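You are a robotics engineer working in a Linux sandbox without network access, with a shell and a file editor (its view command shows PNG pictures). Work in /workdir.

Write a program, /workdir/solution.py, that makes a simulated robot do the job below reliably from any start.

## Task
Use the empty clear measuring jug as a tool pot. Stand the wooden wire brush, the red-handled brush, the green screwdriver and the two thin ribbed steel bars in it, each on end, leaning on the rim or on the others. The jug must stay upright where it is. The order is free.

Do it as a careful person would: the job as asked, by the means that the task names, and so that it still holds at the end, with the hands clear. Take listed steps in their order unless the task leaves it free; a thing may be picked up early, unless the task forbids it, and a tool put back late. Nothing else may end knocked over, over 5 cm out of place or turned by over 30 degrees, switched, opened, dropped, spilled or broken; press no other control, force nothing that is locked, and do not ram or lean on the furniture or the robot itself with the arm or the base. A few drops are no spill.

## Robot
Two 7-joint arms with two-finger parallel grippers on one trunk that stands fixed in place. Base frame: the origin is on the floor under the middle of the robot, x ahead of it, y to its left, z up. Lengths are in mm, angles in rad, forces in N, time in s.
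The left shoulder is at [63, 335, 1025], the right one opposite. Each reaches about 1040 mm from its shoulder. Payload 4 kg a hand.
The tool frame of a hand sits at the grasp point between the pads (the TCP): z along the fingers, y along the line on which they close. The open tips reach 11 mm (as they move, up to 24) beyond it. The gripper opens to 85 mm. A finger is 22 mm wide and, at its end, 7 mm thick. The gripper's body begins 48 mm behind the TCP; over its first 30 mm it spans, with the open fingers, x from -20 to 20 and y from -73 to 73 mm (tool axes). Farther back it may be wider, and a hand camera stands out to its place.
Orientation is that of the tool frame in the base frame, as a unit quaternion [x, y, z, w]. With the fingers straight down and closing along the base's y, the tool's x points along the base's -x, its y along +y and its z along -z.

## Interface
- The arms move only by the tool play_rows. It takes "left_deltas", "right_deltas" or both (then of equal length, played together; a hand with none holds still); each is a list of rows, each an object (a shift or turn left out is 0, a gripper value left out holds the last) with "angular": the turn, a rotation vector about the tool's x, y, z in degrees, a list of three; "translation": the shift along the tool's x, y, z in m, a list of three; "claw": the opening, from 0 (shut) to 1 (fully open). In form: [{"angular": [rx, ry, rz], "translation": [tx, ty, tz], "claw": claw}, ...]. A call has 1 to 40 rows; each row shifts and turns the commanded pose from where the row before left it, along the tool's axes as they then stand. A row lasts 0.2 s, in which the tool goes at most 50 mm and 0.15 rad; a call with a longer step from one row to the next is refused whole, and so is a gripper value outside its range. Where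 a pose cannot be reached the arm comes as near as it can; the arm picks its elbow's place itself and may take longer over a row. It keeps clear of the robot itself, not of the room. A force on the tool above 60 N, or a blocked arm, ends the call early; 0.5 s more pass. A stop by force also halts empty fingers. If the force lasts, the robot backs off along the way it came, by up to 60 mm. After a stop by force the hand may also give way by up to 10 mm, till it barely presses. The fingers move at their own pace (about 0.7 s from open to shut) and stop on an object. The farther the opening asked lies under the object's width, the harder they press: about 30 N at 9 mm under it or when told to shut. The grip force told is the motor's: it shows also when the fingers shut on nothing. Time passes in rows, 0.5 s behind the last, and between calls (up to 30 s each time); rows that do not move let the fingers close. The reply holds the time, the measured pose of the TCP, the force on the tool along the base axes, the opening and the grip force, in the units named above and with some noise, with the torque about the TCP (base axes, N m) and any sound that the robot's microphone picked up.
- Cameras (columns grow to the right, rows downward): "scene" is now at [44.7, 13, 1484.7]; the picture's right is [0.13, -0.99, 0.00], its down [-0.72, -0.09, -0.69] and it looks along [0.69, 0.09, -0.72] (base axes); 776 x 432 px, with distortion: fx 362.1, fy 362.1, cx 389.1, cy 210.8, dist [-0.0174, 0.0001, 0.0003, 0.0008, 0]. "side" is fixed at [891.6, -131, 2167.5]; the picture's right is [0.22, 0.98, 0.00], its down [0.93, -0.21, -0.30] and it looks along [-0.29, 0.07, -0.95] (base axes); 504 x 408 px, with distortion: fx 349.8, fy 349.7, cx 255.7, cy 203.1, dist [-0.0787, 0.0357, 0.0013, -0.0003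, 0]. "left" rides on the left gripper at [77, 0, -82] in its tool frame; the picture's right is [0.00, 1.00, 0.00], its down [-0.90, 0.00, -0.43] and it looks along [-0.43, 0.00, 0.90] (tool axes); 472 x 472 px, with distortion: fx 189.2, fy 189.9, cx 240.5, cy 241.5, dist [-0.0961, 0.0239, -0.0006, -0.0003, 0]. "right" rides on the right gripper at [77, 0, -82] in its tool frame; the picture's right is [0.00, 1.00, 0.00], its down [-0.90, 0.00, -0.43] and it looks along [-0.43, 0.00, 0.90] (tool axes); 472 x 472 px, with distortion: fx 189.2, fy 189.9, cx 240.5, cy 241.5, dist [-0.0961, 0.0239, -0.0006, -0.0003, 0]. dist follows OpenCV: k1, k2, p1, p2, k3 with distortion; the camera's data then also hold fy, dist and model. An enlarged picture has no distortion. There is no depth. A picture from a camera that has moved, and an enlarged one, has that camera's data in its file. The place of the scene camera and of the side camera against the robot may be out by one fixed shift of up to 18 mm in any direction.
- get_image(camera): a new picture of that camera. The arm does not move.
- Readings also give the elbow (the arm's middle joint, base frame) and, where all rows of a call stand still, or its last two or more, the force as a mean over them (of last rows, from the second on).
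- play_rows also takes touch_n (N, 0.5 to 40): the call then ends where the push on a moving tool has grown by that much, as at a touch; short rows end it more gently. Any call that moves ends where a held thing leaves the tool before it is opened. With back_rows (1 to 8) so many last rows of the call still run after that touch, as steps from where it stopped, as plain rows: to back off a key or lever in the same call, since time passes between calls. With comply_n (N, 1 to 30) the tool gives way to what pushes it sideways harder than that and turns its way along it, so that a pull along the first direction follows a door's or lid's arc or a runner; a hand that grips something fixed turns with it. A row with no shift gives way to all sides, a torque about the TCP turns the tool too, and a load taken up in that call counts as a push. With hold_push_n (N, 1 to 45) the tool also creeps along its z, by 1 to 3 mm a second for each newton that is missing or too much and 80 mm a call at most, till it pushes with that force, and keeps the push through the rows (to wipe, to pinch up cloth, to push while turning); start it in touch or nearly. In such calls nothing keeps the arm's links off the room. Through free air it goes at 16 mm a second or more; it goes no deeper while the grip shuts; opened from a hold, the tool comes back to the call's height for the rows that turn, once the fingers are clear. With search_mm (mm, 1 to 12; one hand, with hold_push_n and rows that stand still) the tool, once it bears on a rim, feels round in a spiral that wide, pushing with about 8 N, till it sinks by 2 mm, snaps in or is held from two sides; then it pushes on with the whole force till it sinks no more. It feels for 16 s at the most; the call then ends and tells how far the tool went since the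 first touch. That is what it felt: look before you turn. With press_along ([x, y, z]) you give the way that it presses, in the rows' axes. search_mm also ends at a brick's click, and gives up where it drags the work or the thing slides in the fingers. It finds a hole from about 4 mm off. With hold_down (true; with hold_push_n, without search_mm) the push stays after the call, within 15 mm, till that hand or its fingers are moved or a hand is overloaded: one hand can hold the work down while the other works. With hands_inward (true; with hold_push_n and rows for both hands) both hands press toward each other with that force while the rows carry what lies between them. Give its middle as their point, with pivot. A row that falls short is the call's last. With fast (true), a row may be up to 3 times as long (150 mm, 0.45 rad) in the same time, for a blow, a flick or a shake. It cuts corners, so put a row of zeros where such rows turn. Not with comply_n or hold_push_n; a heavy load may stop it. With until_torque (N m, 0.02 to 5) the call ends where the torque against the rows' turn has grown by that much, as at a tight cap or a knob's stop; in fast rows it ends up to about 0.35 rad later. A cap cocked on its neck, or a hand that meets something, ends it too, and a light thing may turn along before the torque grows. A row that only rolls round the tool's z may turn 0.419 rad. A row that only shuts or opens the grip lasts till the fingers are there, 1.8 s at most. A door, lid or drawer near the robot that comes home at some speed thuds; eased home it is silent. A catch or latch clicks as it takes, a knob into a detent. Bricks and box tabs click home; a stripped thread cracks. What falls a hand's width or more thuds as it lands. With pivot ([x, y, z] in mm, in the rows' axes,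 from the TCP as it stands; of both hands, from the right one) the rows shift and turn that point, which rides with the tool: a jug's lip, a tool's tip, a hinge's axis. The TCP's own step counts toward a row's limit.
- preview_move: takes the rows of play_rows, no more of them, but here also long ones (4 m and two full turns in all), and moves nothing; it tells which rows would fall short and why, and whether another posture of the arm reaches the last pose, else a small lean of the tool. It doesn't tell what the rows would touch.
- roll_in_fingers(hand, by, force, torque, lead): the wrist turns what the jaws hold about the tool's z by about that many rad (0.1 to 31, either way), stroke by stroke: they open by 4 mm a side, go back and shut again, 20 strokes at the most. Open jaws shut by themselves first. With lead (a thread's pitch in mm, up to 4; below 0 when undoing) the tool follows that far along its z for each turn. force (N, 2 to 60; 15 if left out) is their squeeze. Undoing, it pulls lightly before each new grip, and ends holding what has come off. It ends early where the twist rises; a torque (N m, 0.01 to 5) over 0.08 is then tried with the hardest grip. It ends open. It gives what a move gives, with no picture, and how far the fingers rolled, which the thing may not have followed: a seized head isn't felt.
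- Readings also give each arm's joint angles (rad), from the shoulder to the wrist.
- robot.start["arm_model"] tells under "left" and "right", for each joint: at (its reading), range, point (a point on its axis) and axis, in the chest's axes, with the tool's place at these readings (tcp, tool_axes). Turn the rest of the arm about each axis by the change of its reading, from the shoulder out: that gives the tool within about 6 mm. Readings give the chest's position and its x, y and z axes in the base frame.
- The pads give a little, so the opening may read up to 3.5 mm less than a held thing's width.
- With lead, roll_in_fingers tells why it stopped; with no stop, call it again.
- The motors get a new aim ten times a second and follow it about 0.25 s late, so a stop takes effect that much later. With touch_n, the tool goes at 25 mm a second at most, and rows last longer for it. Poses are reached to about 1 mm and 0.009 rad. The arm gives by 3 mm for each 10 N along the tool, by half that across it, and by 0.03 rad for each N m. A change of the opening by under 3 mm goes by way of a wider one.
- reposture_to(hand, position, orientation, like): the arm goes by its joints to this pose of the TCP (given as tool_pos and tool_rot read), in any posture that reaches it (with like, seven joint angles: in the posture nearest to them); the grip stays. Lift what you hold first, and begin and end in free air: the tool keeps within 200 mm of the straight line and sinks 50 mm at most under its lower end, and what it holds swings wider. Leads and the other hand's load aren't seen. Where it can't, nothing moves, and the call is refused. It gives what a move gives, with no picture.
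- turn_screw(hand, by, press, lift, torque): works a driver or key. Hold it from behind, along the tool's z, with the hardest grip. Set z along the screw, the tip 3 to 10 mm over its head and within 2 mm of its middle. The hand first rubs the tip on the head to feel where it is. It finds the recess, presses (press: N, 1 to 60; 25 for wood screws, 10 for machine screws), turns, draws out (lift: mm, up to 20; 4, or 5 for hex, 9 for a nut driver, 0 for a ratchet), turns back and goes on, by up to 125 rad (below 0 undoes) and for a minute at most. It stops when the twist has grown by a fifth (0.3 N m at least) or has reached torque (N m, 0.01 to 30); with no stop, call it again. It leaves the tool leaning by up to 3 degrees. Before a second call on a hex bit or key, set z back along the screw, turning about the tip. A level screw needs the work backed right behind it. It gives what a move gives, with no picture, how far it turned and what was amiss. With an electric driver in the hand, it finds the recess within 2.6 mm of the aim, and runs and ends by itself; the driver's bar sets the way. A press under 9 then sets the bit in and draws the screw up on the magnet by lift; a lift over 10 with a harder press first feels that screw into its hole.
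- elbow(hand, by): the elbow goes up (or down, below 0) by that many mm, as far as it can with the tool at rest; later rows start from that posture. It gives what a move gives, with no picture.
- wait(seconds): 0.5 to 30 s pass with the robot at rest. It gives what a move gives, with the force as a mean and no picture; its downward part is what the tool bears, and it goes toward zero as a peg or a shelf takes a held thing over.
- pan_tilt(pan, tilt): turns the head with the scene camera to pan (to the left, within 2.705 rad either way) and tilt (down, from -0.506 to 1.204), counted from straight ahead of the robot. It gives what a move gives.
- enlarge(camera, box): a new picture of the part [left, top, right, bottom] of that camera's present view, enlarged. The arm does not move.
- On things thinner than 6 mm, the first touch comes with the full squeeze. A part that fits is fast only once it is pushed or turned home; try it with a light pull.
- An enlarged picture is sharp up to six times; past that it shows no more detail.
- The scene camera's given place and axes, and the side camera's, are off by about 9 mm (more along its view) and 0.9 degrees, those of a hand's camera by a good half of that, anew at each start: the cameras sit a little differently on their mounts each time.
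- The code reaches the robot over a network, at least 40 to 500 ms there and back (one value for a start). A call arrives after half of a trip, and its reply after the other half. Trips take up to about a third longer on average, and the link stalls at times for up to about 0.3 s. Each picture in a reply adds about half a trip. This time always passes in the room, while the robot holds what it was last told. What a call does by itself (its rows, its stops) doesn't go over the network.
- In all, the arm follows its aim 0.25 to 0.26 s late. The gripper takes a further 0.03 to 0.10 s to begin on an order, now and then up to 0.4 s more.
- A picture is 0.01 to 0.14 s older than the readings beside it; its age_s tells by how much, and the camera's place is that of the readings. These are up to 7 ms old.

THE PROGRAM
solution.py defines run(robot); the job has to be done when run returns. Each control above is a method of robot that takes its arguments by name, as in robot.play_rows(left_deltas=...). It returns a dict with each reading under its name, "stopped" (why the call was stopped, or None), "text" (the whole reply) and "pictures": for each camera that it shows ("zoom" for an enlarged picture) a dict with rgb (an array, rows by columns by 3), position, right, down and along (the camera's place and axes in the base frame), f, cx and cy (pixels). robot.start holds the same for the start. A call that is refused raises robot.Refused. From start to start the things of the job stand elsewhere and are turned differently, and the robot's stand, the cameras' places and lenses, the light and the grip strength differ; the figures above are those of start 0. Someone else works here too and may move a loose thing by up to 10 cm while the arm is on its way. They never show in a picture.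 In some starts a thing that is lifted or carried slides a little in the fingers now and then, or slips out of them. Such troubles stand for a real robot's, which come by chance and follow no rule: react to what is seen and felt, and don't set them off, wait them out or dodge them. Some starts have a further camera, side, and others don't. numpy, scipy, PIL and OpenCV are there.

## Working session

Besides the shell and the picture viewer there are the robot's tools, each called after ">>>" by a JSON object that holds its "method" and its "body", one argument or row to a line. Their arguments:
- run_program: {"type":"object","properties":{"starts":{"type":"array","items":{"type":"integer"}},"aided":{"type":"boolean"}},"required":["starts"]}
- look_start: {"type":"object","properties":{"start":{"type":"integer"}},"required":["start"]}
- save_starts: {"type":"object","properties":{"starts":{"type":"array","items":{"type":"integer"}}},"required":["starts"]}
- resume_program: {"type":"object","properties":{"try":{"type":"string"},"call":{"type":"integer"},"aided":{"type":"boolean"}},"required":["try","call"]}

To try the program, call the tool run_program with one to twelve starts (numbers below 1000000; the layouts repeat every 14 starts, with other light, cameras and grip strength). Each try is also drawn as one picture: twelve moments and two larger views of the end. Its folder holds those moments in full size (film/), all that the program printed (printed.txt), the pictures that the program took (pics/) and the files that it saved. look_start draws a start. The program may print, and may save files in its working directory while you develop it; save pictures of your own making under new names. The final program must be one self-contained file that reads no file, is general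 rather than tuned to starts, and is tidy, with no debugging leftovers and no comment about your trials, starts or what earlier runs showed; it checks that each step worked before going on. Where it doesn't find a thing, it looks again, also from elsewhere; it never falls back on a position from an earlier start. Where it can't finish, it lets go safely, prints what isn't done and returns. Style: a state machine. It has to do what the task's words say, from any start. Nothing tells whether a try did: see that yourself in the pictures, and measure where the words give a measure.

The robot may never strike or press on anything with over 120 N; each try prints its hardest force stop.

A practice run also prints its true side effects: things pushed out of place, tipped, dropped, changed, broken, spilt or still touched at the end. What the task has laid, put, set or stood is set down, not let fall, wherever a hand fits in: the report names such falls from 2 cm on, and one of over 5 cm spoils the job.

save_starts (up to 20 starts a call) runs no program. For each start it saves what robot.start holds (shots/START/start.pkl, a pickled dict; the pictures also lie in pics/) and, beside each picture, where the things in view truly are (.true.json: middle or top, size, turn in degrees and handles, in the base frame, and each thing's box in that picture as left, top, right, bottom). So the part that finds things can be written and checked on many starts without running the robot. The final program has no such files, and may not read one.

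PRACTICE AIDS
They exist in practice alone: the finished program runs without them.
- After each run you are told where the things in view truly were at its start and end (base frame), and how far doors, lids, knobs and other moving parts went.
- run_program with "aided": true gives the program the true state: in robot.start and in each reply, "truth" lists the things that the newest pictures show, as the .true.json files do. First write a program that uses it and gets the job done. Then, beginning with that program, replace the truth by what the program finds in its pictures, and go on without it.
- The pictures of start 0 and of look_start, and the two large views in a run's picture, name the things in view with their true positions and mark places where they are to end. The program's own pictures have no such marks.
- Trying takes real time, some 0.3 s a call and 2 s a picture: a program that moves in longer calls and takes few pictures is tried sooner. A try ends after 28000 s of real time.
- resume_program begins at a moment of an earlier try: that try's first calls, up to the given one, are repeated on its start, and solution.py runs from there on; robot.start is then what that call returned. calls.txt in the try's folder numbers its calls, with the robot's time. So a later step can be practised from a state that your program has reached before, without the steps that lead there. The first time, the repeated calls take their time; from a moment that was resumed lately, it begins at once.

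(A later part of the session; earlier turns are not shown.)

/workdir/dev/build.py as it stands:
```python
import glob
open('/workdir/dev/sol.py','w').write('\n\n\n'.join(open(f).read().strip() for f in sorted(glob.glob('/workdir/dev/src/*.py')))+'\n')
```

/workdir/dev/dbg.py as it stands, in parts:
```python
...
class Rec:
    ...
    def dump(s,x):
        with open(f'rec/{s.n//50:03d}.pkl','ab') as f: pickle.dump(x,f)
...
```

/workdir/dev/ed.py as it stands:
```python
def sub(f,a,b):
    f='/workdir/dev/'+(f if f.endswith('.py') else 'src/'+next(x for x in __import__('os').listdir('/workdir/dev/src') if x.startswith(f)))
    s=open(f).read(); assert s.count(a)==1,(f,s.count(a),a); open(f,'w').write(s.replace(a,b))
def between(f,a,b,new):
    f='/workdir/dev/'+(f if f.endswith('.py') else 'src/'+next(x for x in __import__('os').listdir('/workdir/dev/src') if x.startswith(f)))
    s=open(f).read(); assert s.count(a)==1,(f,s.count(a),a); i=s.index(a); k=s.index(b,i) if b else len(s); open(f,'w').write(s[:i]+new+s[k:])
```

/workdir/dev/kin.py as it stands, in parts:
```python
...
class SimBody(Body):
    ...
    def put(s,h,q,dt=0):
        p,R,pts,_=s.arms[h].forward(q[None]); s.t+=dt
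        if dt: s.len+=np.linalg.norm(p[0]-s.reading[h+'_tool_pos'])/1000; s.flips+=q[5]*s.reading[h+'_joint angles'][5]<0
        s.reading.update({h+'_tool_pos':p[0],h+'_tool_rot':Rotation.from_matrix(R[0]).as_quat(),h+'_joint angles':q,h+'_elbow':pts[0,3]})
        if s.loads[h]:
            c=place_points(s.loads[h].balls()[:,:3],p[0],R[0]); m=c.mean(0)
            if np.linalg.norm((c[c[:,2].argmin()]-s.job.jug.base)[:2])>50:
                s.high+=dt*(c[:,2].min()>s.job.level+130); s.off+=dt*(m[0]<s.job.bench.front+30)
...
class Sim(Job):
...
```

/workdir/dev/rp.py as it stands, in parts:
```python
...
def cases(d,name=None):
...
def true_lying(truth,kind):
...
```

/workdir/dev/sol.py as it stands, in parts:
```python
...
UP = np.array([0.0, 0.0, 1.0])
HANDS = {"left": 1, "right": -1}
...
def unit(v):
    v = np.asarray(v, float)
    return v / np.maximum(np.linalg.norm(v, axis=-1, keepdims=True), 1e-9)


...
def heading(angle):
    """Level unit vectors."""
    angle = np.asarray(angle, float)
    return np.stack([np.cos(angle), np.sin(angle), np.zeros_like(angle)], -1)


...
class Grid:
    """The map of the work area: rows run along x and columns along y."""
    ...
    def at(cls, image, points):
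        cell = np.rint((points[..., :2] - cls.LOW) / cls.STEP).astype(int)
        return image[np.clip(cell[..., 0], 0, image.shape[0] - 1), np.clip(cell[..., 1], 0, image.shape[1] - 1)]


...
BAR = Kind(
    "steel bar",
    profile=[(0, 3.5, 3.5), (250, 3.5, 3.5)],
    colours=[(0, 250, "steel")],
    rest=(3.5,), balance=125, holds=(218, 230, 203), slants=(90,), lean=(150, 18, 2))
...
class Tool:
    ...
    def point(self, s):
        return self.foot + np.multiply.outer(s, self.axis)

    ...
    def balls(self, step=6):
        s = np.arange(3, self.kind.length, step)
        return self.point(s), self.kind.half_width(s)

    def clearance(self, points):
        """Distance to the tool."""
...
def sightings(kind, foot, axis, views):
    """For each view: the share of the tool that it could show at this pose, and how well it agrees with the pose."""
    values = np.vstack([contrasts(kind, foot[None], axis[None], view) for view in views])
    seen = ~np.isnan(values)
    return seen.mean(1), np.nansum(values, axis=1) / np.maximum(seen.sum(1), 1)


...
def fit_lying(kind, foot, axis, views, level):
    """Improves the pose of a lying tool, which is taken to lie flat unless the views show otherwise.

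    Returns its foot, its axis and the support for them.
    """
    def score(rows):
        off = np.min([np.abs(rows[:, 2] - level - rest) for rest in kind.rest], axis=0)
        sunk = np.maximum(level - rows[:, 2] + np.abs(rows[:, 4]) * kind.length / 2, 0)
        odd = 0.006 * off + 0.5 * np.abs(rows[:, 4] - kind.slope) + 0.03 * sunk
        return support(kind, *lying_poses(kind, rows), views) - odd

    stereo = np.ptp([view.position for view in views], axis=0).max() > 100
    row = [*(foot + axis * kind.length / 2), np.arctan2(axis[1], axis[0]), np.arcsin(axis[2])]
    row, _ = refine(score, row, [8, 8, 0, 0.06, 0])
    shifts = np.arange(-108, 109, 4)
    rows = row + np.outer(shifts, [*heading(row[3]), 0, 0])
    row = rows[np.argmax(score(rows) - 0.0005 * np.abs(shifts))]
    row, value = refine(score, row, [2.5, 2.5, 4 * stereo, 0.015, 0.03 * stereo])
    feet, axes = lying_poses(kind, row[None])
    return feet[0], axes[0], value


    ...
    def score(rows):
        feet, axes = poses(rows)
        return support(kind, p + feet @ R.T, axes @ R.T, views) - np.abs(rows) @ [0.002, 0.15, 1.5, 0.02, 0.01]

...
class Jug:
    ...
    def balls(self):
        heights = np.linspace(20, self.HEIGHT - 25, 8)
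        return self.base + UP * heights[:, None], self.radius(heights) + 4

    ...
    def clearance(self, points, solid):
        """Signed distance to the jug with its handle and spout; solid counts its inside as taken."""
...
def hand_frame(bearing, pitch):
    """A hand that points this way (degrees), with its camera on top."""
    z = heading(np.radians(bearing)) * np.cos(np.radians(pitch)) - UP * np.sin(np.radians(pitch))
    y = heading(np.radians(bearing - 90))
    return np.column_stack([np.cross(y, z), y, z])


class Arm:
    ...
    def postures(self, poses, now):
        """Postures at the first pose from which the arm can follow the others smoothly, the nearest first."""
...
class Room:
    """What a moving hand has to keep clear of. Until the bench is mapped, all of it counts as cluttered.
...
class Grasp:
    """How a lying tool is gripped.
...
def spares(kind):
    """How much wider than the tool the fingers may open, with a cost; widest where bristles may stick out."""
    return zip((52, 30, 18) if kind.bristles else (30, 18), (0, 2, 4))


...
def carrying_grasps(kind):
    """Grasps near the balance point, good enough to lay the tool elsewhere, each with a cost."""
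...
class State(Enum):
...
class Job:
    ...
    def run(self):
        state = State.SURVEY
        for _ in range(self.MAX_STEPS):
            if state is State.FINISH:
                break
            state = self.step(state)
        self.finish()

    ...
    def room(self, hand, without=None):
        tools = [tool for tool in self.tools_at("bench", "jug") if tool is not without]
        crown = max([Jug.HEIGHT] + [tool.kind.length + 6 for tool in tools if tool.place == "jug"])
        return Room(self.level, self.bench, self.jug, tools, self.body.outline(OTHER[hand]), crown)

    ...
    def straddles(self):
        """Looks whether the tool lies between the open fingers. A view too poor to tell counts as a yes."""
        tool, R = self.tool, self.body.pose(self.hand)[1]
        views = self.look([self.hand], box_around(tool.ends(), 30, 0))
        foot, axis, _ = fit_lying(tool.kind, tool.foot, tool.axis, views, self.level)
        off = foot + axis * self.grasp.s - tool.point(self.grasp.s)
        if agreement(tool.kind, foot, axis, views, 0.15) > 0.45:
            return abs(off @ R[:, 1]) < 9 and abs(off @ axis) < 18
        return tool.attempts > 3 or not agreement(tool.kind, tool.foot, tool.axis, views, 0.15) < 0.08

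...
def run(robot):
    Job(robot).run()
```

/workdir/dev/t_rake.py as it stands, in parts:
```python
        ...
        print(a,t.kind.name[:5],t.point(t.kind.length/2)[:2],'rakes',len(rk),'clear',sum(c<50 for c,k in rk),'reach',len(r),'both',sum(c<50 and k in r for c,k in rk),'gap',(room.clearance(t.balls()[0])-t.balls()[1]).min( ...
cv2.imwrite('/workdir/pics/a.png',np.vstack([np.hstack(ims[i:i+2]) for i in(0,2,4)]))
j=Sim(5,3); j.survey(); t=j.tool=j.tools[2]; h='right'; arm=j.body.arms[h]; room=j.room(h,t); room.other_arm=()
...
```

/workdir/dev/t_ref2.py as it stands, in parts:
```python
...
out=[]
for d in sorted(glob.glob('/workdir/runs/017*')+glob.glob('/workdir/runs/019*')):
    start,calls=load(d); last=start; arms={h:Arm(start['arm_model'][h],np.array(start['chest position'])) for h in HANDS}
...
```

```bash
cd /workdir; head -c 600 runs/023_start1005/calls.txt | head -3; awk '{printf "%s:%s ", $1,substr($4,1,4)}' runs/023_start1005/calls.txt | cut -c1-1400; echo; ls runs/023_start1005/pics/*.png | head -50 | xargs -n1 basename | tr '\n' ' '; cat runs/023_start1005/pics/$(ls runs/023_start1005/pics | grep json | sed -n 20p); grep -n "==\|straddles\|lying" runs/024_start1005/log.txt | head -32 | cut -c1-170
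```

```text
1 1.2 s pan_tilt
2 1.5 s get_image
3 9.4 s play_rows
1:pan_ 2:get_ 3:play 4:enla 5:play 6:enla 7:play 8:repo 9:enla 10:repo 11:repo 12:repo 13:repo 14:enla 15:play 16:enla 17:play 18:enla 19:enla 20:enla 21:enla 22:play 23:play 24:repo 25:repo 26:repo 27:repo 28:enla 29:enla 30:play 31:play 32:play 33:play 34:enla 35:play 36:play 37:enla 38:enla 39:enla 40:repo 41:repo 42:repo 43:repo 44:repo 45:repo 46:repo 47:play 48:play 49:play 50:play 51:play 52:play 53:repo 54:enla 55:enla 56:play 57:play 58:play 59:play 60:enla 61:play 62:play 63:enla 64:enla 65:enla 66:repo 67:repo 68:repo 69:repo 70:play 71:play 72:play 73:play 74:repo 75:repo 76:repo 77:repo 78:play 79:play 80:repo 81:enla 82:enla 83:play 84:play 85:play 86:play 87:enla 88:play 89:enla 90:enla 91:play 92:play 93:enla 94:enla 95:play 96:play 97:play 98:play 99:enla 100:play 101:enla 102:enla 103:play 104:play 105:enla 106:enla 107:play 108:play 109:play 110:play 111:enla 112:play 113:enla 114:enla 115:play 116:play 117:enla 118:enla 119:play 120:play 121:play 122:play 123:enla 124:play 125:enla 126:enla 127:play 128:play 129:enla 130:enla 131:play 132:play 133:play 134:play 135:enla 136:play 137:enla 138:enla 139:play 140:play 141:enla 142:enla 143:play 144:play 145:play 146:play 147:enla 148:play 149:enla 150:enla 151:play 152:play 153:enla 154:enla 155:play 156:play 157:play 158:play 159:enla 160:play 161:play 162:repo 163:repo 164:repo 165:repo 166:enla 167:enla 168:e

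000_left.png 000_right.png 000_scene.png 000_side.png 002_scene.png 005_zoom.png 007_zoom.png 011_zoom.png 018_zoom.png 020_zoom.png 023_zoom.png 024_zoom.png 025_zoom.png 026_zoom.png 036_zoom.png 037_zoom.png 044_zoom.png 048_zoom.png 049_zoom.png 050_zoom.png 070_zoom.png 071_zoom.png 077_zoom.png 081_zoom.png 082_zoom.png 083_zoom.png 103_zoom.png 104_zoom.png 110_zoom.png 112_zoom.png 113_zoom.png 116_zoom.png 117_zoom.png 123_zoom.png 126_zoom.png 127_zoom.png 130_zoom.png 131_zoom.png 137_zoom.png 139_zoom.png 140_zoom.png 143_zoom.png 144_zoom.png 150_zoom.png 152_zoom.png 153_zoom.png 156_zoom.png 157_zoom.png 163_zoom.png 165_zoom.png {"position": [60.0, -0.0, 1512.9], "right": [-0.0003, -1.0, 0.0], "down": [-0.5232, 0.0002, -0.8522], "along": [0.8522, -0.0003, -0.5232], "f": 764.9, "cx": 400.9, "cy": 91.9, "age_s": 0.136}1:== SURVEY t0 cpu1
12:  lying green:bench c[840.3 353.  913.1] yaw-25 err[ 3.3 -1.  -1.9] z[900.0, 931.0] seen 97 96 98 16 94 00 99 79 00
13:  lying red-h:bench c[708.  558.3 909.1] yaw-100 err[2.  5.3 1.1] z[900.0, 917.0] seen 19 00 98 00 98 00 99 00 00
14:  lying wire :bench c[ 743.6 -383.4  928.8] yaw169 err[ 7.6 -2.4  8.8] z[900.0, 940.0] seen 00 99 00 77 87 98 00 00 99
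15:  lying steel:bench c[ 729.8 -236.   904.9] yaw-166 err[ 1.8 -1.   0.9] z[900.0, 907.0] seen 99 99 00 99 99 89 00 99 99
16:  lying steel:bench c[731.6  13.4 904.8] yaw-3 err[ 2.6 -0.6  0.8] z[900.0, 907.0] seen 99 98 00 99 99 00 00 99 00
17:== CHOOSE t39.3 cpu29
19:== REACH t72.9 cpu29 left steel bar Grasp(s=170, slant=113, roll=0, flip=1, spare=30) direct=False
25:  lying steel:bench c[731.6  15.4 905.9] yaw-4 err[2.6 1.4 1.9] z[900.0, 907.0] seen 79 99
26:== GRIP t83.4 cpu30
31:  straddles True steel share0.60 exp0.82 fit0.85 lat-0 along0
34:== LAY_DOWN t98.6 cpu30
45:== CHOOSE t120.3 cpu33
46:== REACH t120.3 cpu33 left green screwdriver Grasp(s=135, slant=113, roll=0, flip=1, spare=30) direct=False
49:  lying green:bench c[839.  352.6 912.6] yaw-25 err[ 2.  -1.4 -2.4] z[900.0, 931.0] seen 77 98
50:  lying steel:bench c[734.8 304.5 905.6] yaw-36 err[ 3.8 -3.5  1.6] z[900.0, 907.0] seen 29 99
51:== GRIP t124.1 cpu34
56:  straddles True green share0.62 exp0.80 fit0.87 lat-0 along-2
59:== LAY_DOWN t140.4 cpu34
70:== CHOOSE t162.2 cpu37
72:== REACH t169.2 cpu38 right green screwdriver Grasp(s=180, slant=75, roll=0, flip=1, spare=30) direct=True
76:  lying green:bench c[651.4 -59.9 914.1] yaw-68 err[ 1.4 -2.9 -0.9] z[900.0, 931.0] seen 97 96
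77:  lying steel:bench c[ 724.3 -236.7  906.3] yaw-166 err[-3.7 -1.7  2.3] z[900.0, 907.0] seen 89 59
78:== GRIP t181.7 cpu39
83:  straddles True green share1.00 exp0.48 fit0.59 lat0 along6
86:== CARRY t198.1 cpu39
96:== LOWER t217.5 cpu42
105:== RELEASE t236.7 cpu43
108:== INSPECT t243.0 cpu43
112:== CHOOSE t246.2 cpu44
113:== REACH t246.2 cpu45 left red-handled brush Grasp(s=180, slant=78, roll=0, flip=1, spare=30) direct=True
116:  lying red-h:bench c[708.4 559.6 911.1] yaw-100 err[2.4 6.6 3.1] z[900.0, 917.0] seen 99 98
```

```bash
cd /workdir; cat > dev/pv.py <<'EOF'
"""pv.py DIR n n n ...: a sheet of the try's pictures by call number."""
import sys,glob,cv2,numpy as np
d='/workdir/runs/'+sys.argv[1]
calls=[l.split() for l in open(d+'/calls.txt')]
ns=[int(c[0]) for c in calls if c[3]=='enlarge']; fs=sorted(glob.glob(d+'/pics/*zoom.png'),key=lambda f:int(f.split('/')[-1].split('_')[0]))
F=dict(zip(ns,fs)); S=400; ims=[]
for n in map(int,sys.argv[2:]):
    im=cv2.imread(F[n]); h,w=im.shape[:2]; m=min(h,w); im=cv2.resize(im[(h-m)//2:(h+m)//2,(w-m)//2:(w+m)//2],(S,S),interpolation=cv2.INTER_AREA); cv2.putText(im,str(n),(4,20),0,.7,(0,255,255),2); ims.append(im)
ims+=[ims[0]*0]*(-len(ims)%4 if len(ims)>4 else 0)
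cv2.imwrite('/workdir/pics/a.png',np.vstack([np.hstack(ims[i:i+4]) for i in range(0,len(ims),4)]))
EOF
python dev/pv.py 023_start1005 81 87 89 99 111 123 135 159
```

```text
(no output)
```

View /workdir/pics/a.png

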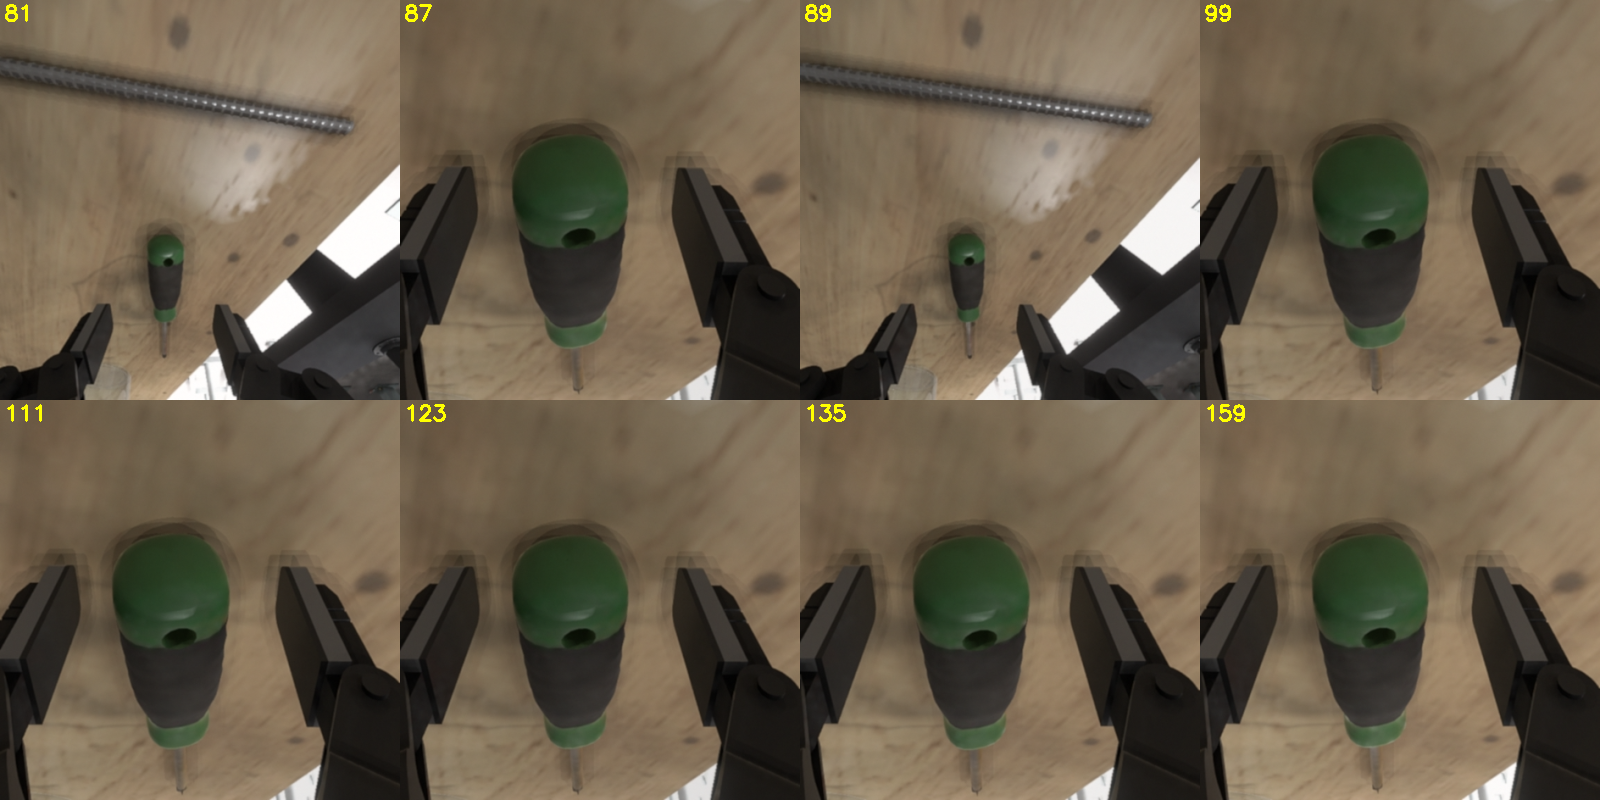

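```bash
cd /workdir; grep -h "straddles" runs/01[6-9]*/log.txt runs/02*/log.txt | awk '{l=$7;a=$8; sub("lat","",l); sub("along","",a); if ($2=="False" || l>4 || l<-4 || a>12 || a<-12) print}' | head -50; grep -h "straddles" runs/01[6-9]*/log.txt runs/02*/log.txt | wc -l;  awk '{printf "%s:%s ", $1,substr($4,1,2)}' runs/023_start1004/calls.txt | cut -c700-2000
```

```text
  straddles True green share0.93 exp0.73 fit0.77 lat-1 along3
  straddles True red-h share0.69 exp0.84 fit0.86 lat1 along-1
  straddles True wire  share0.89 exp0.38 fit0.41 lat-2 along4
  straddles True steel share0.91 exp0.93 fit0.97 lat1 along4
  straddles True steel share0.91 exp0.97 fit0.99 lat-2 along3
  straddles True steel share0.91 exp0.98 fit1.00 lat-1 along2
  straddles True steel share0.91 exp0.99 fit1.00 lat-1 along2
  straddles True steel share0.91 exp0.99 fit1.00 lat-1 along2
  straddles True wire  share1.00 exp0.67 fit0.70 lat2 along5
  straddles True steel share0.80 exp0.99 fit0.99 lat-0 along6
  straddles True steel share0.63 exp1.00 fit1.00 lat1 along2
  straddles True steel share0.63 exp0.94 fit1.00 lat1 along-0
  straddles True green share0.59 exp0.94 fit0.95 lat-0 along-0
  straddles True red-h share1.00 exp0.55 fit0.86 lat1 along-11
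  straddles True wire  share0.65 exp0.90 fit0.92 lat-1 along2
  straddles True green share1.00 exp0.65 fit0.88 lat-1 along-13
  straddles True green share1.00 exp0.64 fit0.70 lat-1 along2
  straddles True red-h share0.62 exp0.75 fit0.82 lat-1 along-2
  straddles True wire  share0.62 exp0.67 fit0.70 lat-1 along2
  straddles True wire  share0.97 exp0.64 fit0.68 lat0 along3
  straddles True steel share0.66 exp1.00 fit1.00 lat-1 along5
  straddles True steel share0.66 exp0.93 fit0.97 lat-0 along2
  straddles True red-h share1.00 exp0.62 fit0.72 lat1 along4
  straddles True wire  share1.00 exp0.51 fit0.53 lat-1 along5
  straddles True steel share0.69 exp0.99 fit1.00 lat-1 along3
  straddles True steel share0.66 exp1.00 fit1.00 lat3 along6
  straddles True green share0.79 exp0.69 fit0.74 lat-2 along2
  straddles True red-h share0.78 exp0.79 fit0.82 lat-1 along0
  straddles True wire  share0.57 exp0.81 fit0.88 lat1 along5
  straddles True wire  share0.57 exp0.84 fit0.85 lat-0 along3
  straddles True wire  share0.57 exp0.82 fit0.84 lat-0 along4
  straddles True wire  share0.57 exp0.84 fit0.86 lat-1 along0
  straddles True wire  share0.59 exp0.72 fit0.75 lat1 along2
  straddles True steel share0.89 exp0.96 fit1.00 lat0 along4
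  straddles True green share0.86 exp0.68 fit0.75 lat0 along7
  straddles True red-h share0.69 exp0.86 fit0.87 lat0 along-1
  straddles True red-h share0.84 exp0.79 fit0.82 lat2 along-0
  straddles True wire  share0.84 exp0.42 fit0.45 lat0 along2
  straddles True steel share0.57 exp1.00 fit1.00 lat-1 along3
  straddles True steel share0.89 exp0.88 fit0.96 lat1 along3
  straddles True steel share0.57 exp0.98 fit1.00 lat3 along5
  straddles True green share0.66 exp0.78 fit0.85 lat1 along-0
  straddles True green share1.00 exp0.50 fit0.57 lat-0 along5
  straddles True wire  share0.57 exp0.88 fit0.89 lat0 along4
  straddles True wire  share0.76 exp0.22 fit0.22 lat0 along2
  straddles True steel share0.54 exp1.00 fit1.00 lat0 along2
  straddles True steel share0.54 exp1.00 fit1.00 lat-1 along1
  straddles True steel share0.94 exp0.99 fit0.99 lat-1 along-7
  straddles True green share0.93 exp0.90 fit0.97 lat0 along-1
  straddles True green share1.00 exp0.65 fit0.74 lat-1 along4
258
6:pl 117:pl 118:pl 119:pl 120:en 121:pl 122:pl 123:pl 124:en 125:en 126:pl 127:pl 128:en 129:en 130:pl 131:pl 132:pl 133:pl 134:en 135:pl 136:pl 137:pl 138:en 139:en 140:pl 141:pl 142:en 143:en 144:pl 145:re 146:re 147:re 148:re 149:en 150:en 151:pl 152:pl 153:pl 154:pl 155:en 156:pl 157:pl 158:en 159:en 160:en 161:pl 162:pl 163:pl 164:pl 165:pl 166:pl 167:pl 168:en 169:en 170:pl 171:pl 172:pl 173:pl 174:en 175:pl 176:pl 177:re 178:re 179:re 180:re 181:en 182:en 183:en 184:pl 185:en 186:en 187:en 188:pl 189:pl 190:pl 191:pl 192:pl 193:en 194:en 195:en 196:pl 197:pl 198:pl 199:en 200:en 201:en 202:pl 203:pl 204:en 205:en 206:pl 207:pl 208:pl 209:pl 210:en 211:pl 212:pl 213:pl 214:re 215:en 216:en 217:en 218:pl 219:en 220:en 221:en 222:pl 223:pl 224:pl 225:pl 226:en 227:en 228:en 229:pl 230:pl 231:pl 232:en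 233:en 234:en 235:pl 236:re 237:re 238:re 239:re 240:en 241:en 242:pl 243:pl 244:pl 245:pl 246:en 247:pl 248:pl 249:en 250:en 251:en 252:pl 253:pl 254:pl 255:pl 256:pl 257:pl 258:pl 259:re 260:en 261:en 262:pl 263:pl 264:pl 265:pl 266:en 267:pl 268:pl 269:re 270:pl 271:pl 272:pl 273:pl 274:pl 275:en 276:en 277:en 278:pl 279:en 280:en 281:en 282:pl 283:pl 284:pl 285:pl 286:pl 287:pl 288:en 289:en 290:en 291:pl 292:pl 293:pl 294:en 295:en 296:en 297:pl 298:pl 299:en 300:en 301:pl 3
```

```bash
cd /workdir; grep -h "straddles" runs/01[6-9]*/log.txt runs/02*/log.txt | awk '{l=$7;a=$8; sub("lat","",l); sub("along","",a); l+=0; a+=0; if ($2=="False" || l>4 || l<-4 || a>12 || a<-12) print}' | head -20; python dev/pv.py 023_start1004 114 120 124 128 134 138 149 155
```

```text
  straddles True green share1.00 exp0.42 fit0.75 lat2 along-17
  straddles True green share1.00 exp0.65 fit0.88 lat-1 along-13
  straddles True green share0.76 exp0.65 fit0.85 lat-1 along-15
  straddles False green share0.83 exp0.01 fit0.00 lat-3 along-134
  straddles False red-h share1.00 exp0.02 fit0.34 lat15 along-16
  straddles True green share1.00 exp0.67 fit0.81 lat-1 along-13
  straddles True green share0.86 exp0.70 fit0.88 lat-1 along-16
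  straddles True green share0.97 exp0.76 fit0.89 lat0 along-15
  straddles True wire  share1.00 exp0.36 fit0.72 lat-6 along-2
  straddles True green share0.93 exp0.67 fit0.84 lat-0 along-17
```

View /workdir/pics/a.png

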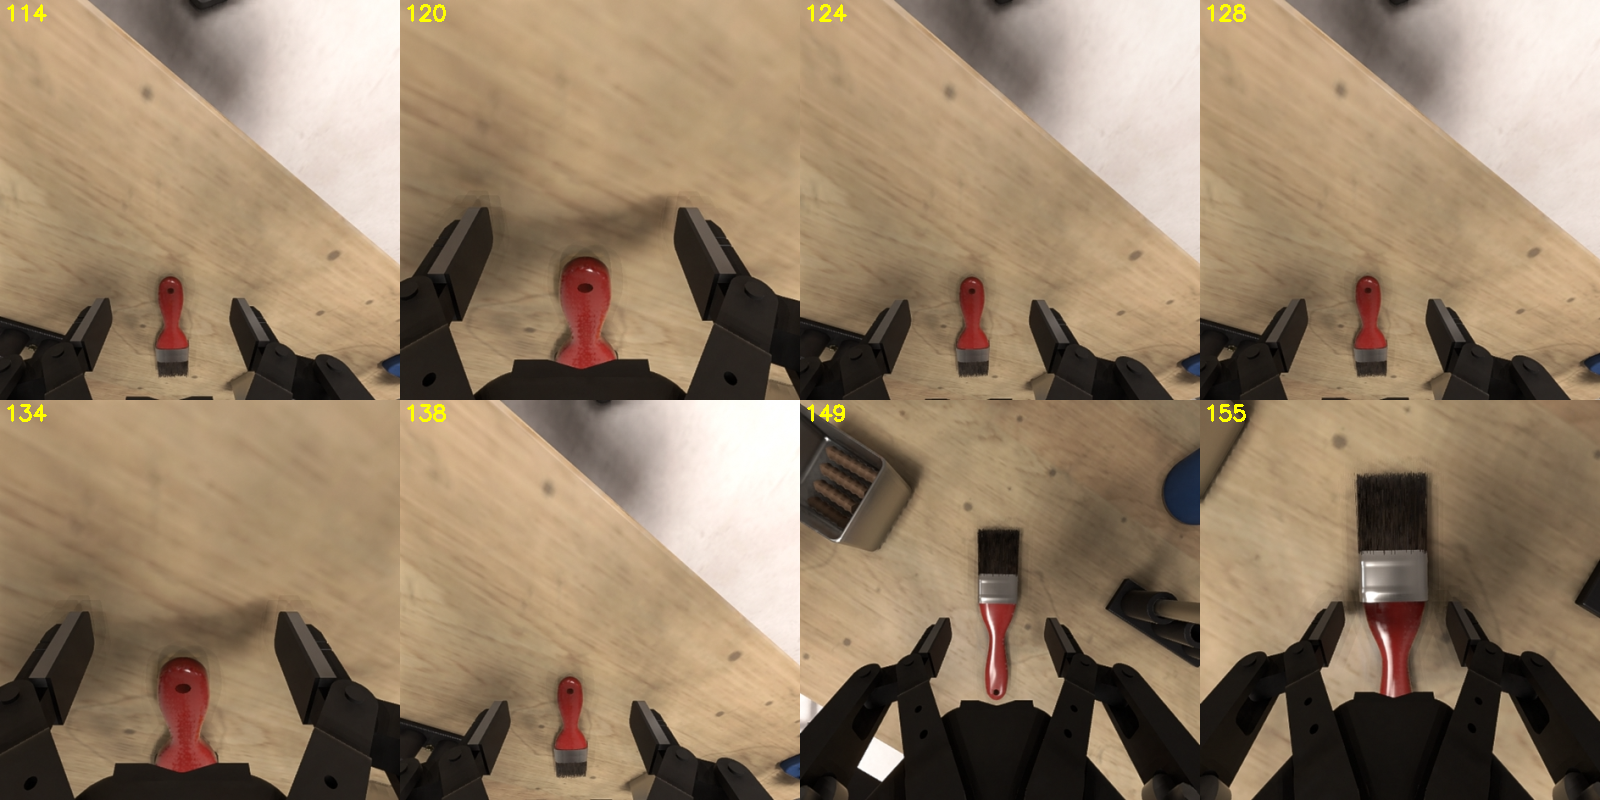

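```bash
cd /workdir/dev; cat > t_flip.py <<'EOF'
from rp import *
from multiprocessing import Pool
def one(d):
    out=[]
    for c in cases(d,'lying'):
        vs=None
        for t in c['tools']:
            if t.place!='bench' or t.kind is BAR: continue
            T=true_lying(c['truth'],t.kind)
            if not T or np.linalg.norm(T[0][0]-t.foot)>30: continue
            vs=vs or c['mk']()
            if sightings(t.kind,t.foot,t.axis,vs)[0].max()<.7: continue
            f,a,v=fit_lying(t.kind,t.foot,t.axis,vs,c['level'])
            L=t.kind.length; b=unit(-unit(a*(1,1,0))+UP*t.kind.slope); m=f+a*L/2
            best=max((fit_lying(t.kind,m+a*s-b*L/2,b,vs,c['level']) for s in (0,{'g':98,'r':-92,'w':0}[t.kind.name[0]])),key=lambda x:x[2])
            out.append((t.kind.name[0],len(vs),v,best[2],d[-14:],c['n']))
    return out
if __name__=='__main__':
    ds=sorted(glob.glob('/workdir/runs/02[124]_*'))
    with Pool(2) as P: R=sum(P.map(one,ds),[])
    pickle.dump(R,open('/tmp/flip.pkl','wb'))
    for k in 'grw':
        D=np.array([r[2]-r[3] for r in R if r[0]==k]); print(k,len(D),np.percentile(D,[0,2,10,25,50,90]).round(2).tolist())
    for r in R:
        if r[2]-r[3]<0: print(r[0],r[1],round(r[2],2),round(r[3],2),*r[4:])
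EOF
time python t_flip.py
```

```text
g 31 [0.38, 0.41, 0.54, 0.65, 0.84, 1.0]
r 34 [0.33, 0.4, 0.45, 0.71, 0.85, 1.5]
w 35 [0.01, 0.09, 0.17, 0.2, 0.28, 0.49]
real	0m28.277s
user	0m44.289s
sys	0m2.299s
```

```bash
cd /workdir/dev; python - <<'EOF'
from ed import *
sub('20','''    """Improves the pose of a lying tool, which is taken to lie flat unless the views show otherwise.
''','''    """Improves the pose of a lying tool, which is taken to lie flat and the same way round unless the views say not.
''')
sub('20','''    shifts = np.arange(-108, 109, 4)
    rows = row + np.outer(shifts, [*heading(row[3]), 0, 0])
    row = rows[np.argmax(score(rows) - 0.0005 * np.abs(shifts))]
''','''    shifts, reverse = np.array(list(itertools.product(range(-108, 109, 4), (0, 1)))).T
    rows = row + np.column_stack([np.outer(shifts, heading(row[3])), np.pi * reverse, 0 * shifts])
    row = rows[np.argmax(score(rows) - 0.0005 * np.abs(shifts) - 0.08 * reverse)]
''')
sub('70','abs(off @ axis) < 18','abs(off @ axis) < 30')
EOF
python build.py; cat > t_flip2.py <<'EOF'
from rp import *
from multiprocessing import Pool
def one(d):
    out=[]
    for c in cases(d,'lying'):
        vs=None
        for t in c['tools']:
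            if t.place!='bench' or t.kind is BAR: continue
            T=true_lying(c['truth'],t.kind)
            if not T or np.linalg.norm(T[0][0]-t.foot)>30: continue
            vs=vs or c['mk']()
            if sightings(t.kind,t.foot,t.axis,vs)[0].max()<.7: continue
            f,a,v=fit_lying(t.kind,t.foot,t.axis,vs,c['level'])
            L=t.kind.length; b=unit(-unit(t.axis*(1,1,0))+UP*t.kind.slope); m=t.point(L/2)
            f2,a2,v2=fit_lying(t.kind,m+t.axis*{'g':98,'r':-92,'w':0}[t.kind.name[0]]-b*L/2,b,vs,c['level'])
            out.append((t.kind.name[0],a@t.axis>0,a2@t.axis>0,np.linalg.norm(f2-f)))
    return out
if __name__=='__main__':
    ds=sorted(glob.glob('/workdir/runs/02[124]_*')+glob.glob('/workdir/runs/019_*'))
    with Pool(2) as P: R=sum(P.map(one,ds),[])
    for k in 'grw':
        D=np.array([r[1:] for r in R if r[0]==k],float); print(k,len(D),'kept',D[:,0].mean(),'turned back',D[:,1].mean().round(2),np.percentile(D[D[:,1]>0,2],[50,90,100]).round(1))
EOF
python t_flip2.py; cat t_why.py
```

```text
g 46 kept 1.0 turned back 0.67 [2.  5.1 6.9]
r 53 kept 1.0 turned back 1.0 [1.4 3.8 5.7]
w 51 kept 1.0 turned back 0.78 [ 1.3  9.  12.5]
from kin import *
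def why(a):
    j=Sim(*a); j.run(); out=[]
    for t in j.tools:
        if t.place=='jug': continue
        c=t.point(t.kind.length/2); s=f"{a} {t.kind.name[:5]} c{c[:2].round()} hd{np.degrees(np.arctan2(t.axis[1],t.axis[0])):.0f} front{j.bench.front:.0f} djug{np.linalg.norm((t.balls()[0]-j.jug.base)[:,:2],axis=1).min():.0f} jug{j.jug.base[:2].round()} att{t.attempts}"
        j.tool=t
        for h in HANDS:
            arm=j.body.arms[h]; room=j.room(h,t); n=[0,0,0,0]
            for cost,g in carrying_grasps(t.kind):
                p,R,depth=g.pose(t,room.level)
                if not depth: n[0]+=1
                elif not arm.within_reach(p+UP*HOVER,R): n[1]+=1
                elif room.tightness(hand_balls(g.opening(t)),p,R)>=100: n[2]+=1
                else: n[3]+=1
            s+=f" {h[0]}{n}"
        out.append(s)
    return '\n'.join(out)
from multiprocessing import Pool
A=[tuple(map(int,l.split()[0].split('/'))) for l in open('/tmp/kin.txt') if 'FAIL' in l][:14]
with Pool(2) as P:
    for s in P.imap(why,A): print(s)
```

```bash
cd /workdir/dev; cat > slip.py <<'EOF'
"""slip.py N0 N1 | f: a tool lies anywhere near the jug, with the earlier ones standing in it."""
from kin import *
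import re,glob
ARR=[]
for f in sorted(glob.glob('/workdir/runs/019*/log.txt')+glob.glob('/workdir/runs/02[124]*/log.txt')):
    L=re.findall(r'stand (\w+).{0,3}:jug foot\[(.*?)\] (\d+)@(-?\d+)',open(f).read())[-5:]
    if len(L)==5:
        L.sort(key=lambda l:'grws'.index(l[0][0]))
        ARR.append([(np.array(l[1].split(),float),UP*np.cos(np.radians(float(l[2])))+heading(np.radians(float(l[3])))*np.sin(np.radians(float(l[2])))) for l in L])
class Slip(Sim):
    def __init__(s,case,verbose=False):
        super().__init__(2+case%12,0,verbose); s.case=case; s.rng=np.random.default_rng(case)
    def survey(s):
        tour=s.tour; s.tour=lambda *a:[]; Sim.survey(s); s.tour=tour; rng=s.rng
        k=int(rng.integers(5)); arr=ARR[rng.integers(len(ARR))]
        if s.case==0 or s.case==6: k=4
        s.target=t=s.tools[k]
        for u,(f,a) in zip(s.tools[:k],arr): u.put('jug',s.jug.base+f,a,a*(1,1,0))
        for _ in range(2000):
            m=s.jug.base+heading(rng.uniform(0,6.3))*rng.uniform(80,330)+UP*t.kind.rest[0]; t.axis=unit(heading(rng.uniform(0,6.3))+UP*t.kind.slope); t.foot=m-t.axis*t.kind.length/2
            C,r=t.balls(); room=Room(s.level,s.bench,s.jug,[u for u in s.tools if u is not t],(),145)
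            if (room.clearance(C)-r).min()>0 and Grid.at(s.bench.inset,t.point(t.kind.balance))>10 and s.bench.clearance(C).min()>0: break
        if s.case==6:
            t.axis=heading(np.radians(11)); t.foot=np.array([898,-126,903.5])-125*t.axis
        t.attempts=1; s.first=t.foot,t.axis
        for h,q in (('left',[0.5,0.4,0.1,1.9,1.5,1.3,0.9]),('right',[-0.5,0.4,-0.1,1.9,-1.5,1.3,2.2])):
            side=HANDS[h]; p,R=s.jug.base+heading(np.radians(side*122))*320+UP*250,hand_frame(side*(122-180),11)
            Q=s.body.arms[h].postures([(p,R)],np.array(q))
            if Q: s.body.put(h,Q[0])
        return State.CHOOSE
    def step(s,st):
        if st is State.CHOOSE and s.target.place=='jug': return State.FINISH
        return Sim.step(s,st)
    def finish(s): pass
def one(case):
    t0=time.process_time(); j=Slip(case,'v' in sys.argv)
    try: j.run()
    except Exception: j.seq=' | '.join(traceback.format_exc().strip().splitlines()[-3:])[-110:]
    t=j.target; ok=t.place=='jug'; f,a=j.first; m=f+a*t.kind.length/2
    return ok,f"{case} {'ok' if ok else 'FAIL'} k{j.tools.index(t)} m{(m-j.jug.base)[:2].round()} x{m[0]:.0f} hd{np.degrees(np.arctan2(a[1],a[0])):.0f} cpu{time.process_time()-t0:.0f} {j.seq[:100]}"
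if __name__=='__main__':
    from multiprocessing import Pool
    A=[int(l.split()[0]) for l in open(sys.argv[2] if sys.argv[2:] else '/tmp/slip.txt') if 'FAIL' in l] if sys.argv[1]=='f' else range(int(sys.argv[1]),int(sys.argv[2]))
    with Pool(2) as P:
        good=0
        for ok,line in P.imap(one,A): good+=ok; print(line,flush=True)
    print(good,'of',len(A))
EOF
time python slip.py 0 120 > /tmp/slip.txt; grep -v " ok " /tmp/slip.txt
```

```text
6 FAIL k4 m[ 156. -105.] x898 hd11 cpu1 V
19 FAIL k2 m[134. -65.] x904 hd22 cpu13 V rScr rS~D rScr
22 FAIL k3 m[ 49. -79.] x793 hd-160 cpu5 V rScr
42 FAIL k0 m[299. -51.] x1041 hd-79 cpu20 V lRcr rWcr rS~D rScr rScr
69 FAIL k0 m[ 215. -147.] x906 hd-37 cpu17 V lS~D lRcr rWcr rScr lScr
76 FAIL k2 m[250. -19.] x965 hd-100 cpu7 V rScr rScr
82 FAIL k3 m[  84. -105.] x827 hd-6 cpu4 V rScr
84 FAIL k3 m[ 219. -154.] x946 hd-41 cpu5 V rScr
87 FAIL k3 m[ 73. -35.] x745 hd17 cpu10 V rS~D rScr
91 FAIL k3 m[ 243. -149.] x1013 hd106 cpu7 V rS~D rScr
99 FAIL k4 m[129. -58.] x801 hd112 cpu1 V
104 FAIL k3 m[196.  87.] x802 hd-87 cpu10 V rS~K rS~D rScr
114 FAIL k0 m[118. 147.] x860 hd-106 cpu20 V lRcr rWcr rS~D rScr rScr
115 FAIL k3 m[128. 137.] x898 hd-117 cpu8 V rS~D rScr
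106 of 120
real	5m16.391s
user	10m18.381s
sys	0m2.208s
```

```bash
cd /workdir/dev; cat > slipv.py <<'EOF'
from slip import *
ims=[]
for case in [int(l.split()[0]) for l in open(sys.argv[1]) if 'FAIL' in l][:16]:
    j=Slip(case); j.survey(); t=j.target; c=(t.point(t.kind.length/2)+j.jug.base)/2; S=.75; N=400
    xy=np.dstack(np.meshgrid((N/2-np.arange(N))/S+c[0],(N/2-np.arange(N))/S+c[1],indexing='ij'))
    h=sum((j.bench.clearance(np.dstack([xy,np.full((N,N),j.level+z)]))<0)*8 for z in range(4,260,8))
    im=cv2.applyColorMap(h.clip(0,255).astype(np.uint8),cv2.COLORMAP_JET); im[h==0]=200
    P=lambda p:(int(N/2-(p[1]-c[1])*S),int(N/2-(p[0]-c[0])*S))
    cv2.circle(im,P(j.jug.base),int(60*S),(255,255,255),2); cv2.line(im,P(j.jug.base+60*heading(j.jug.handle)),P(j.jug.base+100*heading(j.jug.handle)),(255,255,255),8)
    for u in j.tools:
        for p,r in zip(*u.balls()): cv2.circle(im,P(p),max(1,int(r*S)),(255,0,255) if u is t else (0,110,0) if u.place=='jug' else (60,60,60),-1)
    cv2.putText(im,f'{case} x{c[0]:.0f} y{c[1]:.0f}',(4,N-8),0,.6,(0,0,0),2); ims.append(im)
ims+=[ims[0]*0]*(-len(ims)%5)
cv2.imwrite('/workdir/pics/a.png',np.vstack([np.hstack(ims[i:i+5]) for i in range(0,len(ims),5)]))
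EOF
python slipv.py /tmp/slip.txt
```

```text
(no output)
```

View /workdir/pics/a.png

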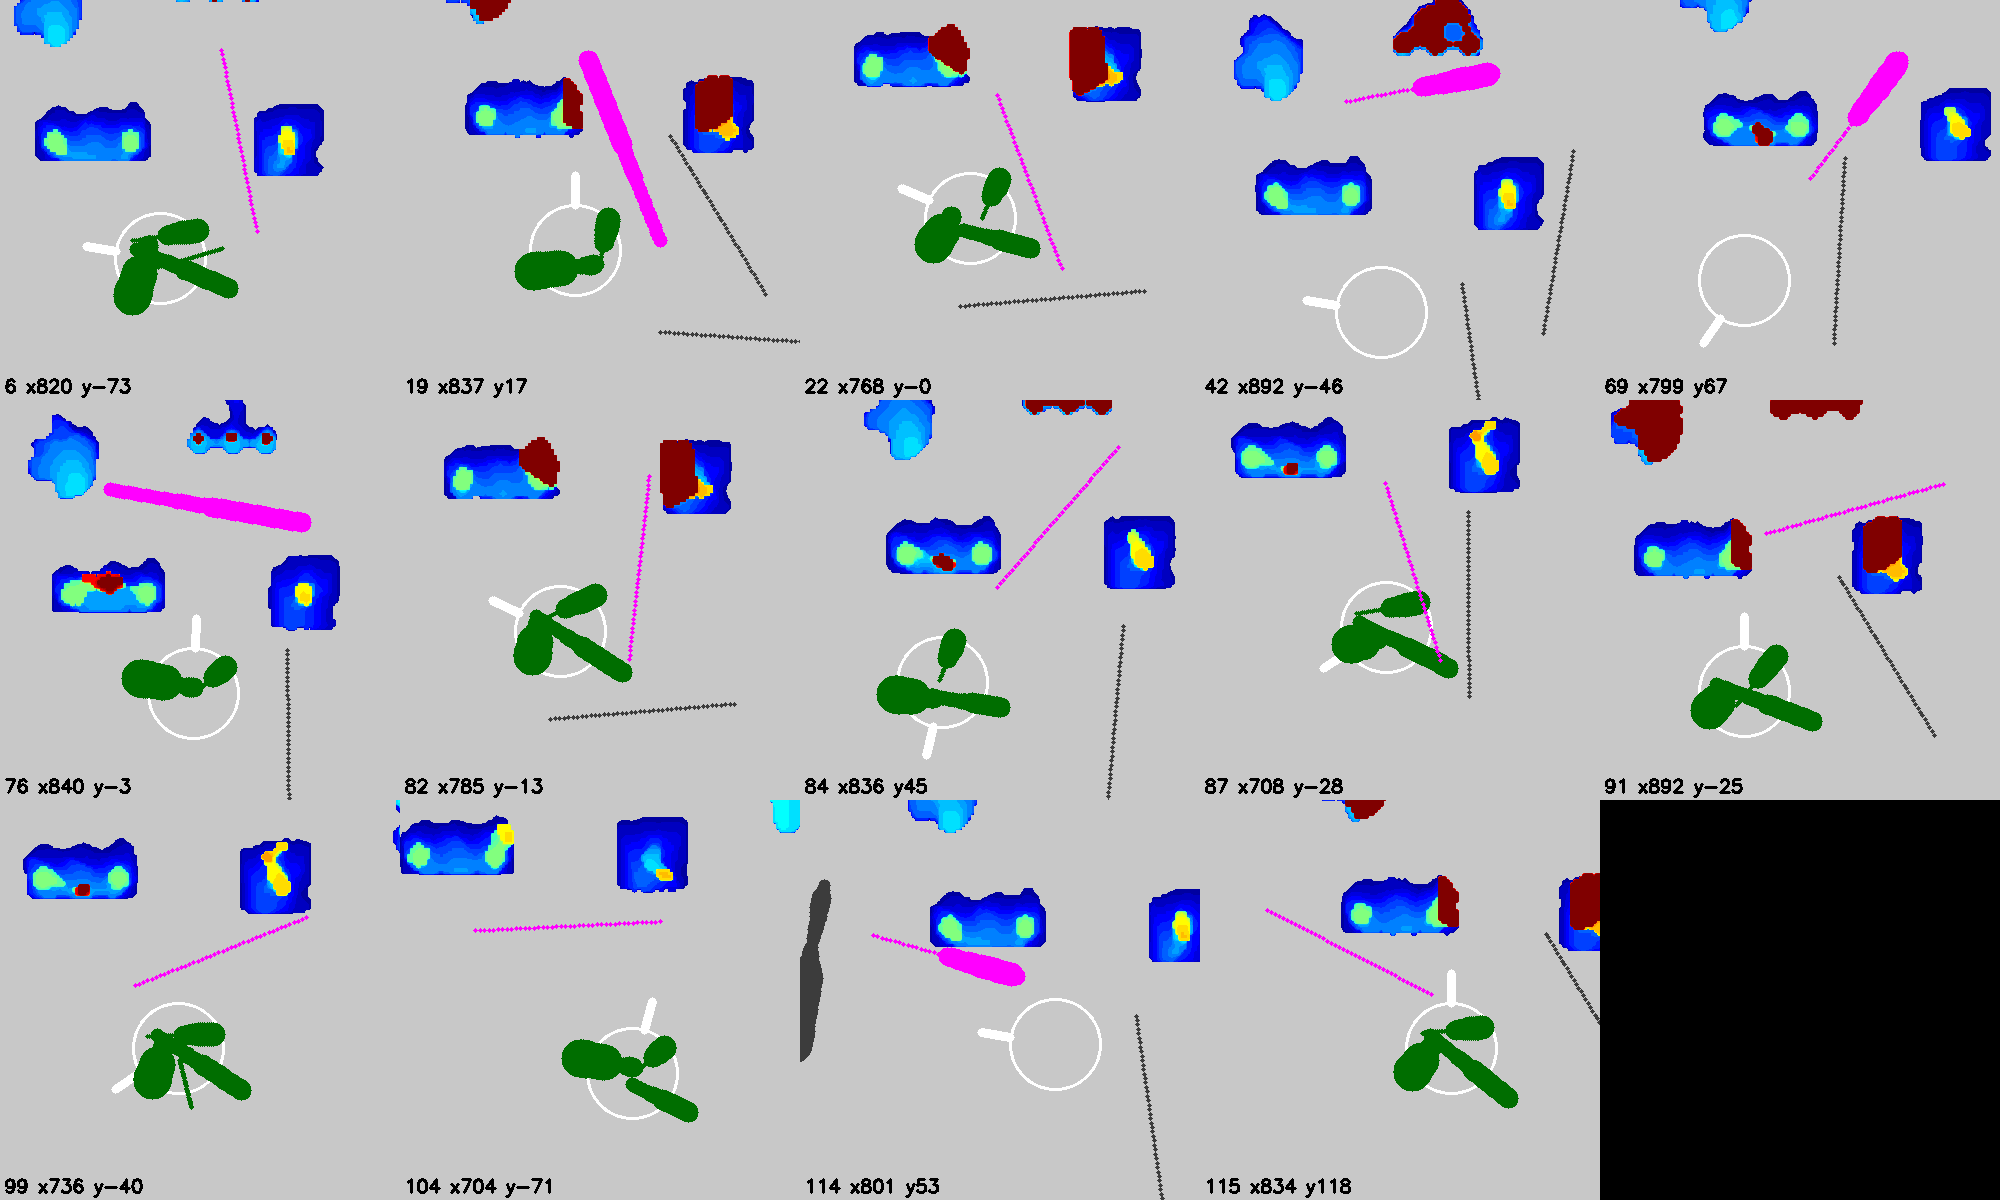

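```bash
cd /workdir/dev; cp -r src /tmp/src_before_rake; python - <<'EOF'
from ed import *
between('50','def carrying_grasps','def usable_grasps','''def carrying_grasps(kind):
    """Grasps that are good enough to lay the tool elsewhere, each with a cost: best upright at the balance point."""
    slants, steep = (90, 79, 101, 67, 113, 55, 125, 45, 135, 36, 144, 28, 152), 6 if kind is BAR else 12
    rolls, askew = ((0, 10, -10, 18, -18, 26, -26), 5) if kind.roll else ((0, 7, -7, 14, -14, 21, -21), 3)
    spots = [s for s in kind.balance + 22.5 * np.arange(-7, 6) if 10 < s < kind.length - 10]
    return [(abs(s - kind.balance) / 12 + abs(slant - 90) / steep + abs(roll) / askew + tight
             + max(abs(s - kind.balance) - (90 if kind is BAR else 45), 0) / 5 + max(abs(slant - 90) - 45, 0) / 2,
             Grasp(s, slant, roll, flip, spare))
            for s in spots for slant in slants for roll in rolls for flip in (1, -1) for spare, tight in spares(kind)]


''')
EOF
python build.py; time python slip.py f > /tmp/slip2.txt; cat /tmp/slip2.txt
```

```text
6 FAIL k4 m[ 156. -105.] x898 hd11 cpu1 V
19 ok k2 m[134. -65.] x904 hd22 cpu10 V rW~D rWcr
22 ok k3 m[ 49. -79.] x793 hd-160 cpu7 V rS~D rScr
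42 FAIL k0 m[299. -51.] x1041 hd-79 cpu22 V lRcr rWcr rS~D rScr rScr
69 FAIL k0 m[ 215. -147.] x906 hd-37 cpu21 V lS~D lRcr rWcr rScr lScr
76 FAIL k2 m[250. -19.] x965 hd-100 cpu10 V rScr rScr
82 FAIL k3 m[  84. -105.] x827 hd-6 cpu5 V rScr
84 FAIL k3 m[ 219. -154.] x946 hd-41 cpu5 V rScr
87 FAIL k3 m[ 73. -35.] x745 hd17 cpu9 V rS~D rScr
91 FAIL k3 m[ 243. -149.] x1013 hd106 cpu7 V rS~D rScr
99 ok k4 m[129. -58.] x801 hd112 cpu7 V lS~D lScr
104 ok k3 m[196.  87.] x802 hd-87 cpu10 V rS~K rS~D lS~D lScr
114 FAIL k0 m[118. 147.] x860 hd-106 cpu21 V lRcr rWcr rS~D rScr rScr
115 FAIL k3 m[128. 137.] x898 hd-117 cpu8 V rS~D rScr
4 of 14
real	1m16.752s
user	2m21.190s
sys	0m1.106s
```

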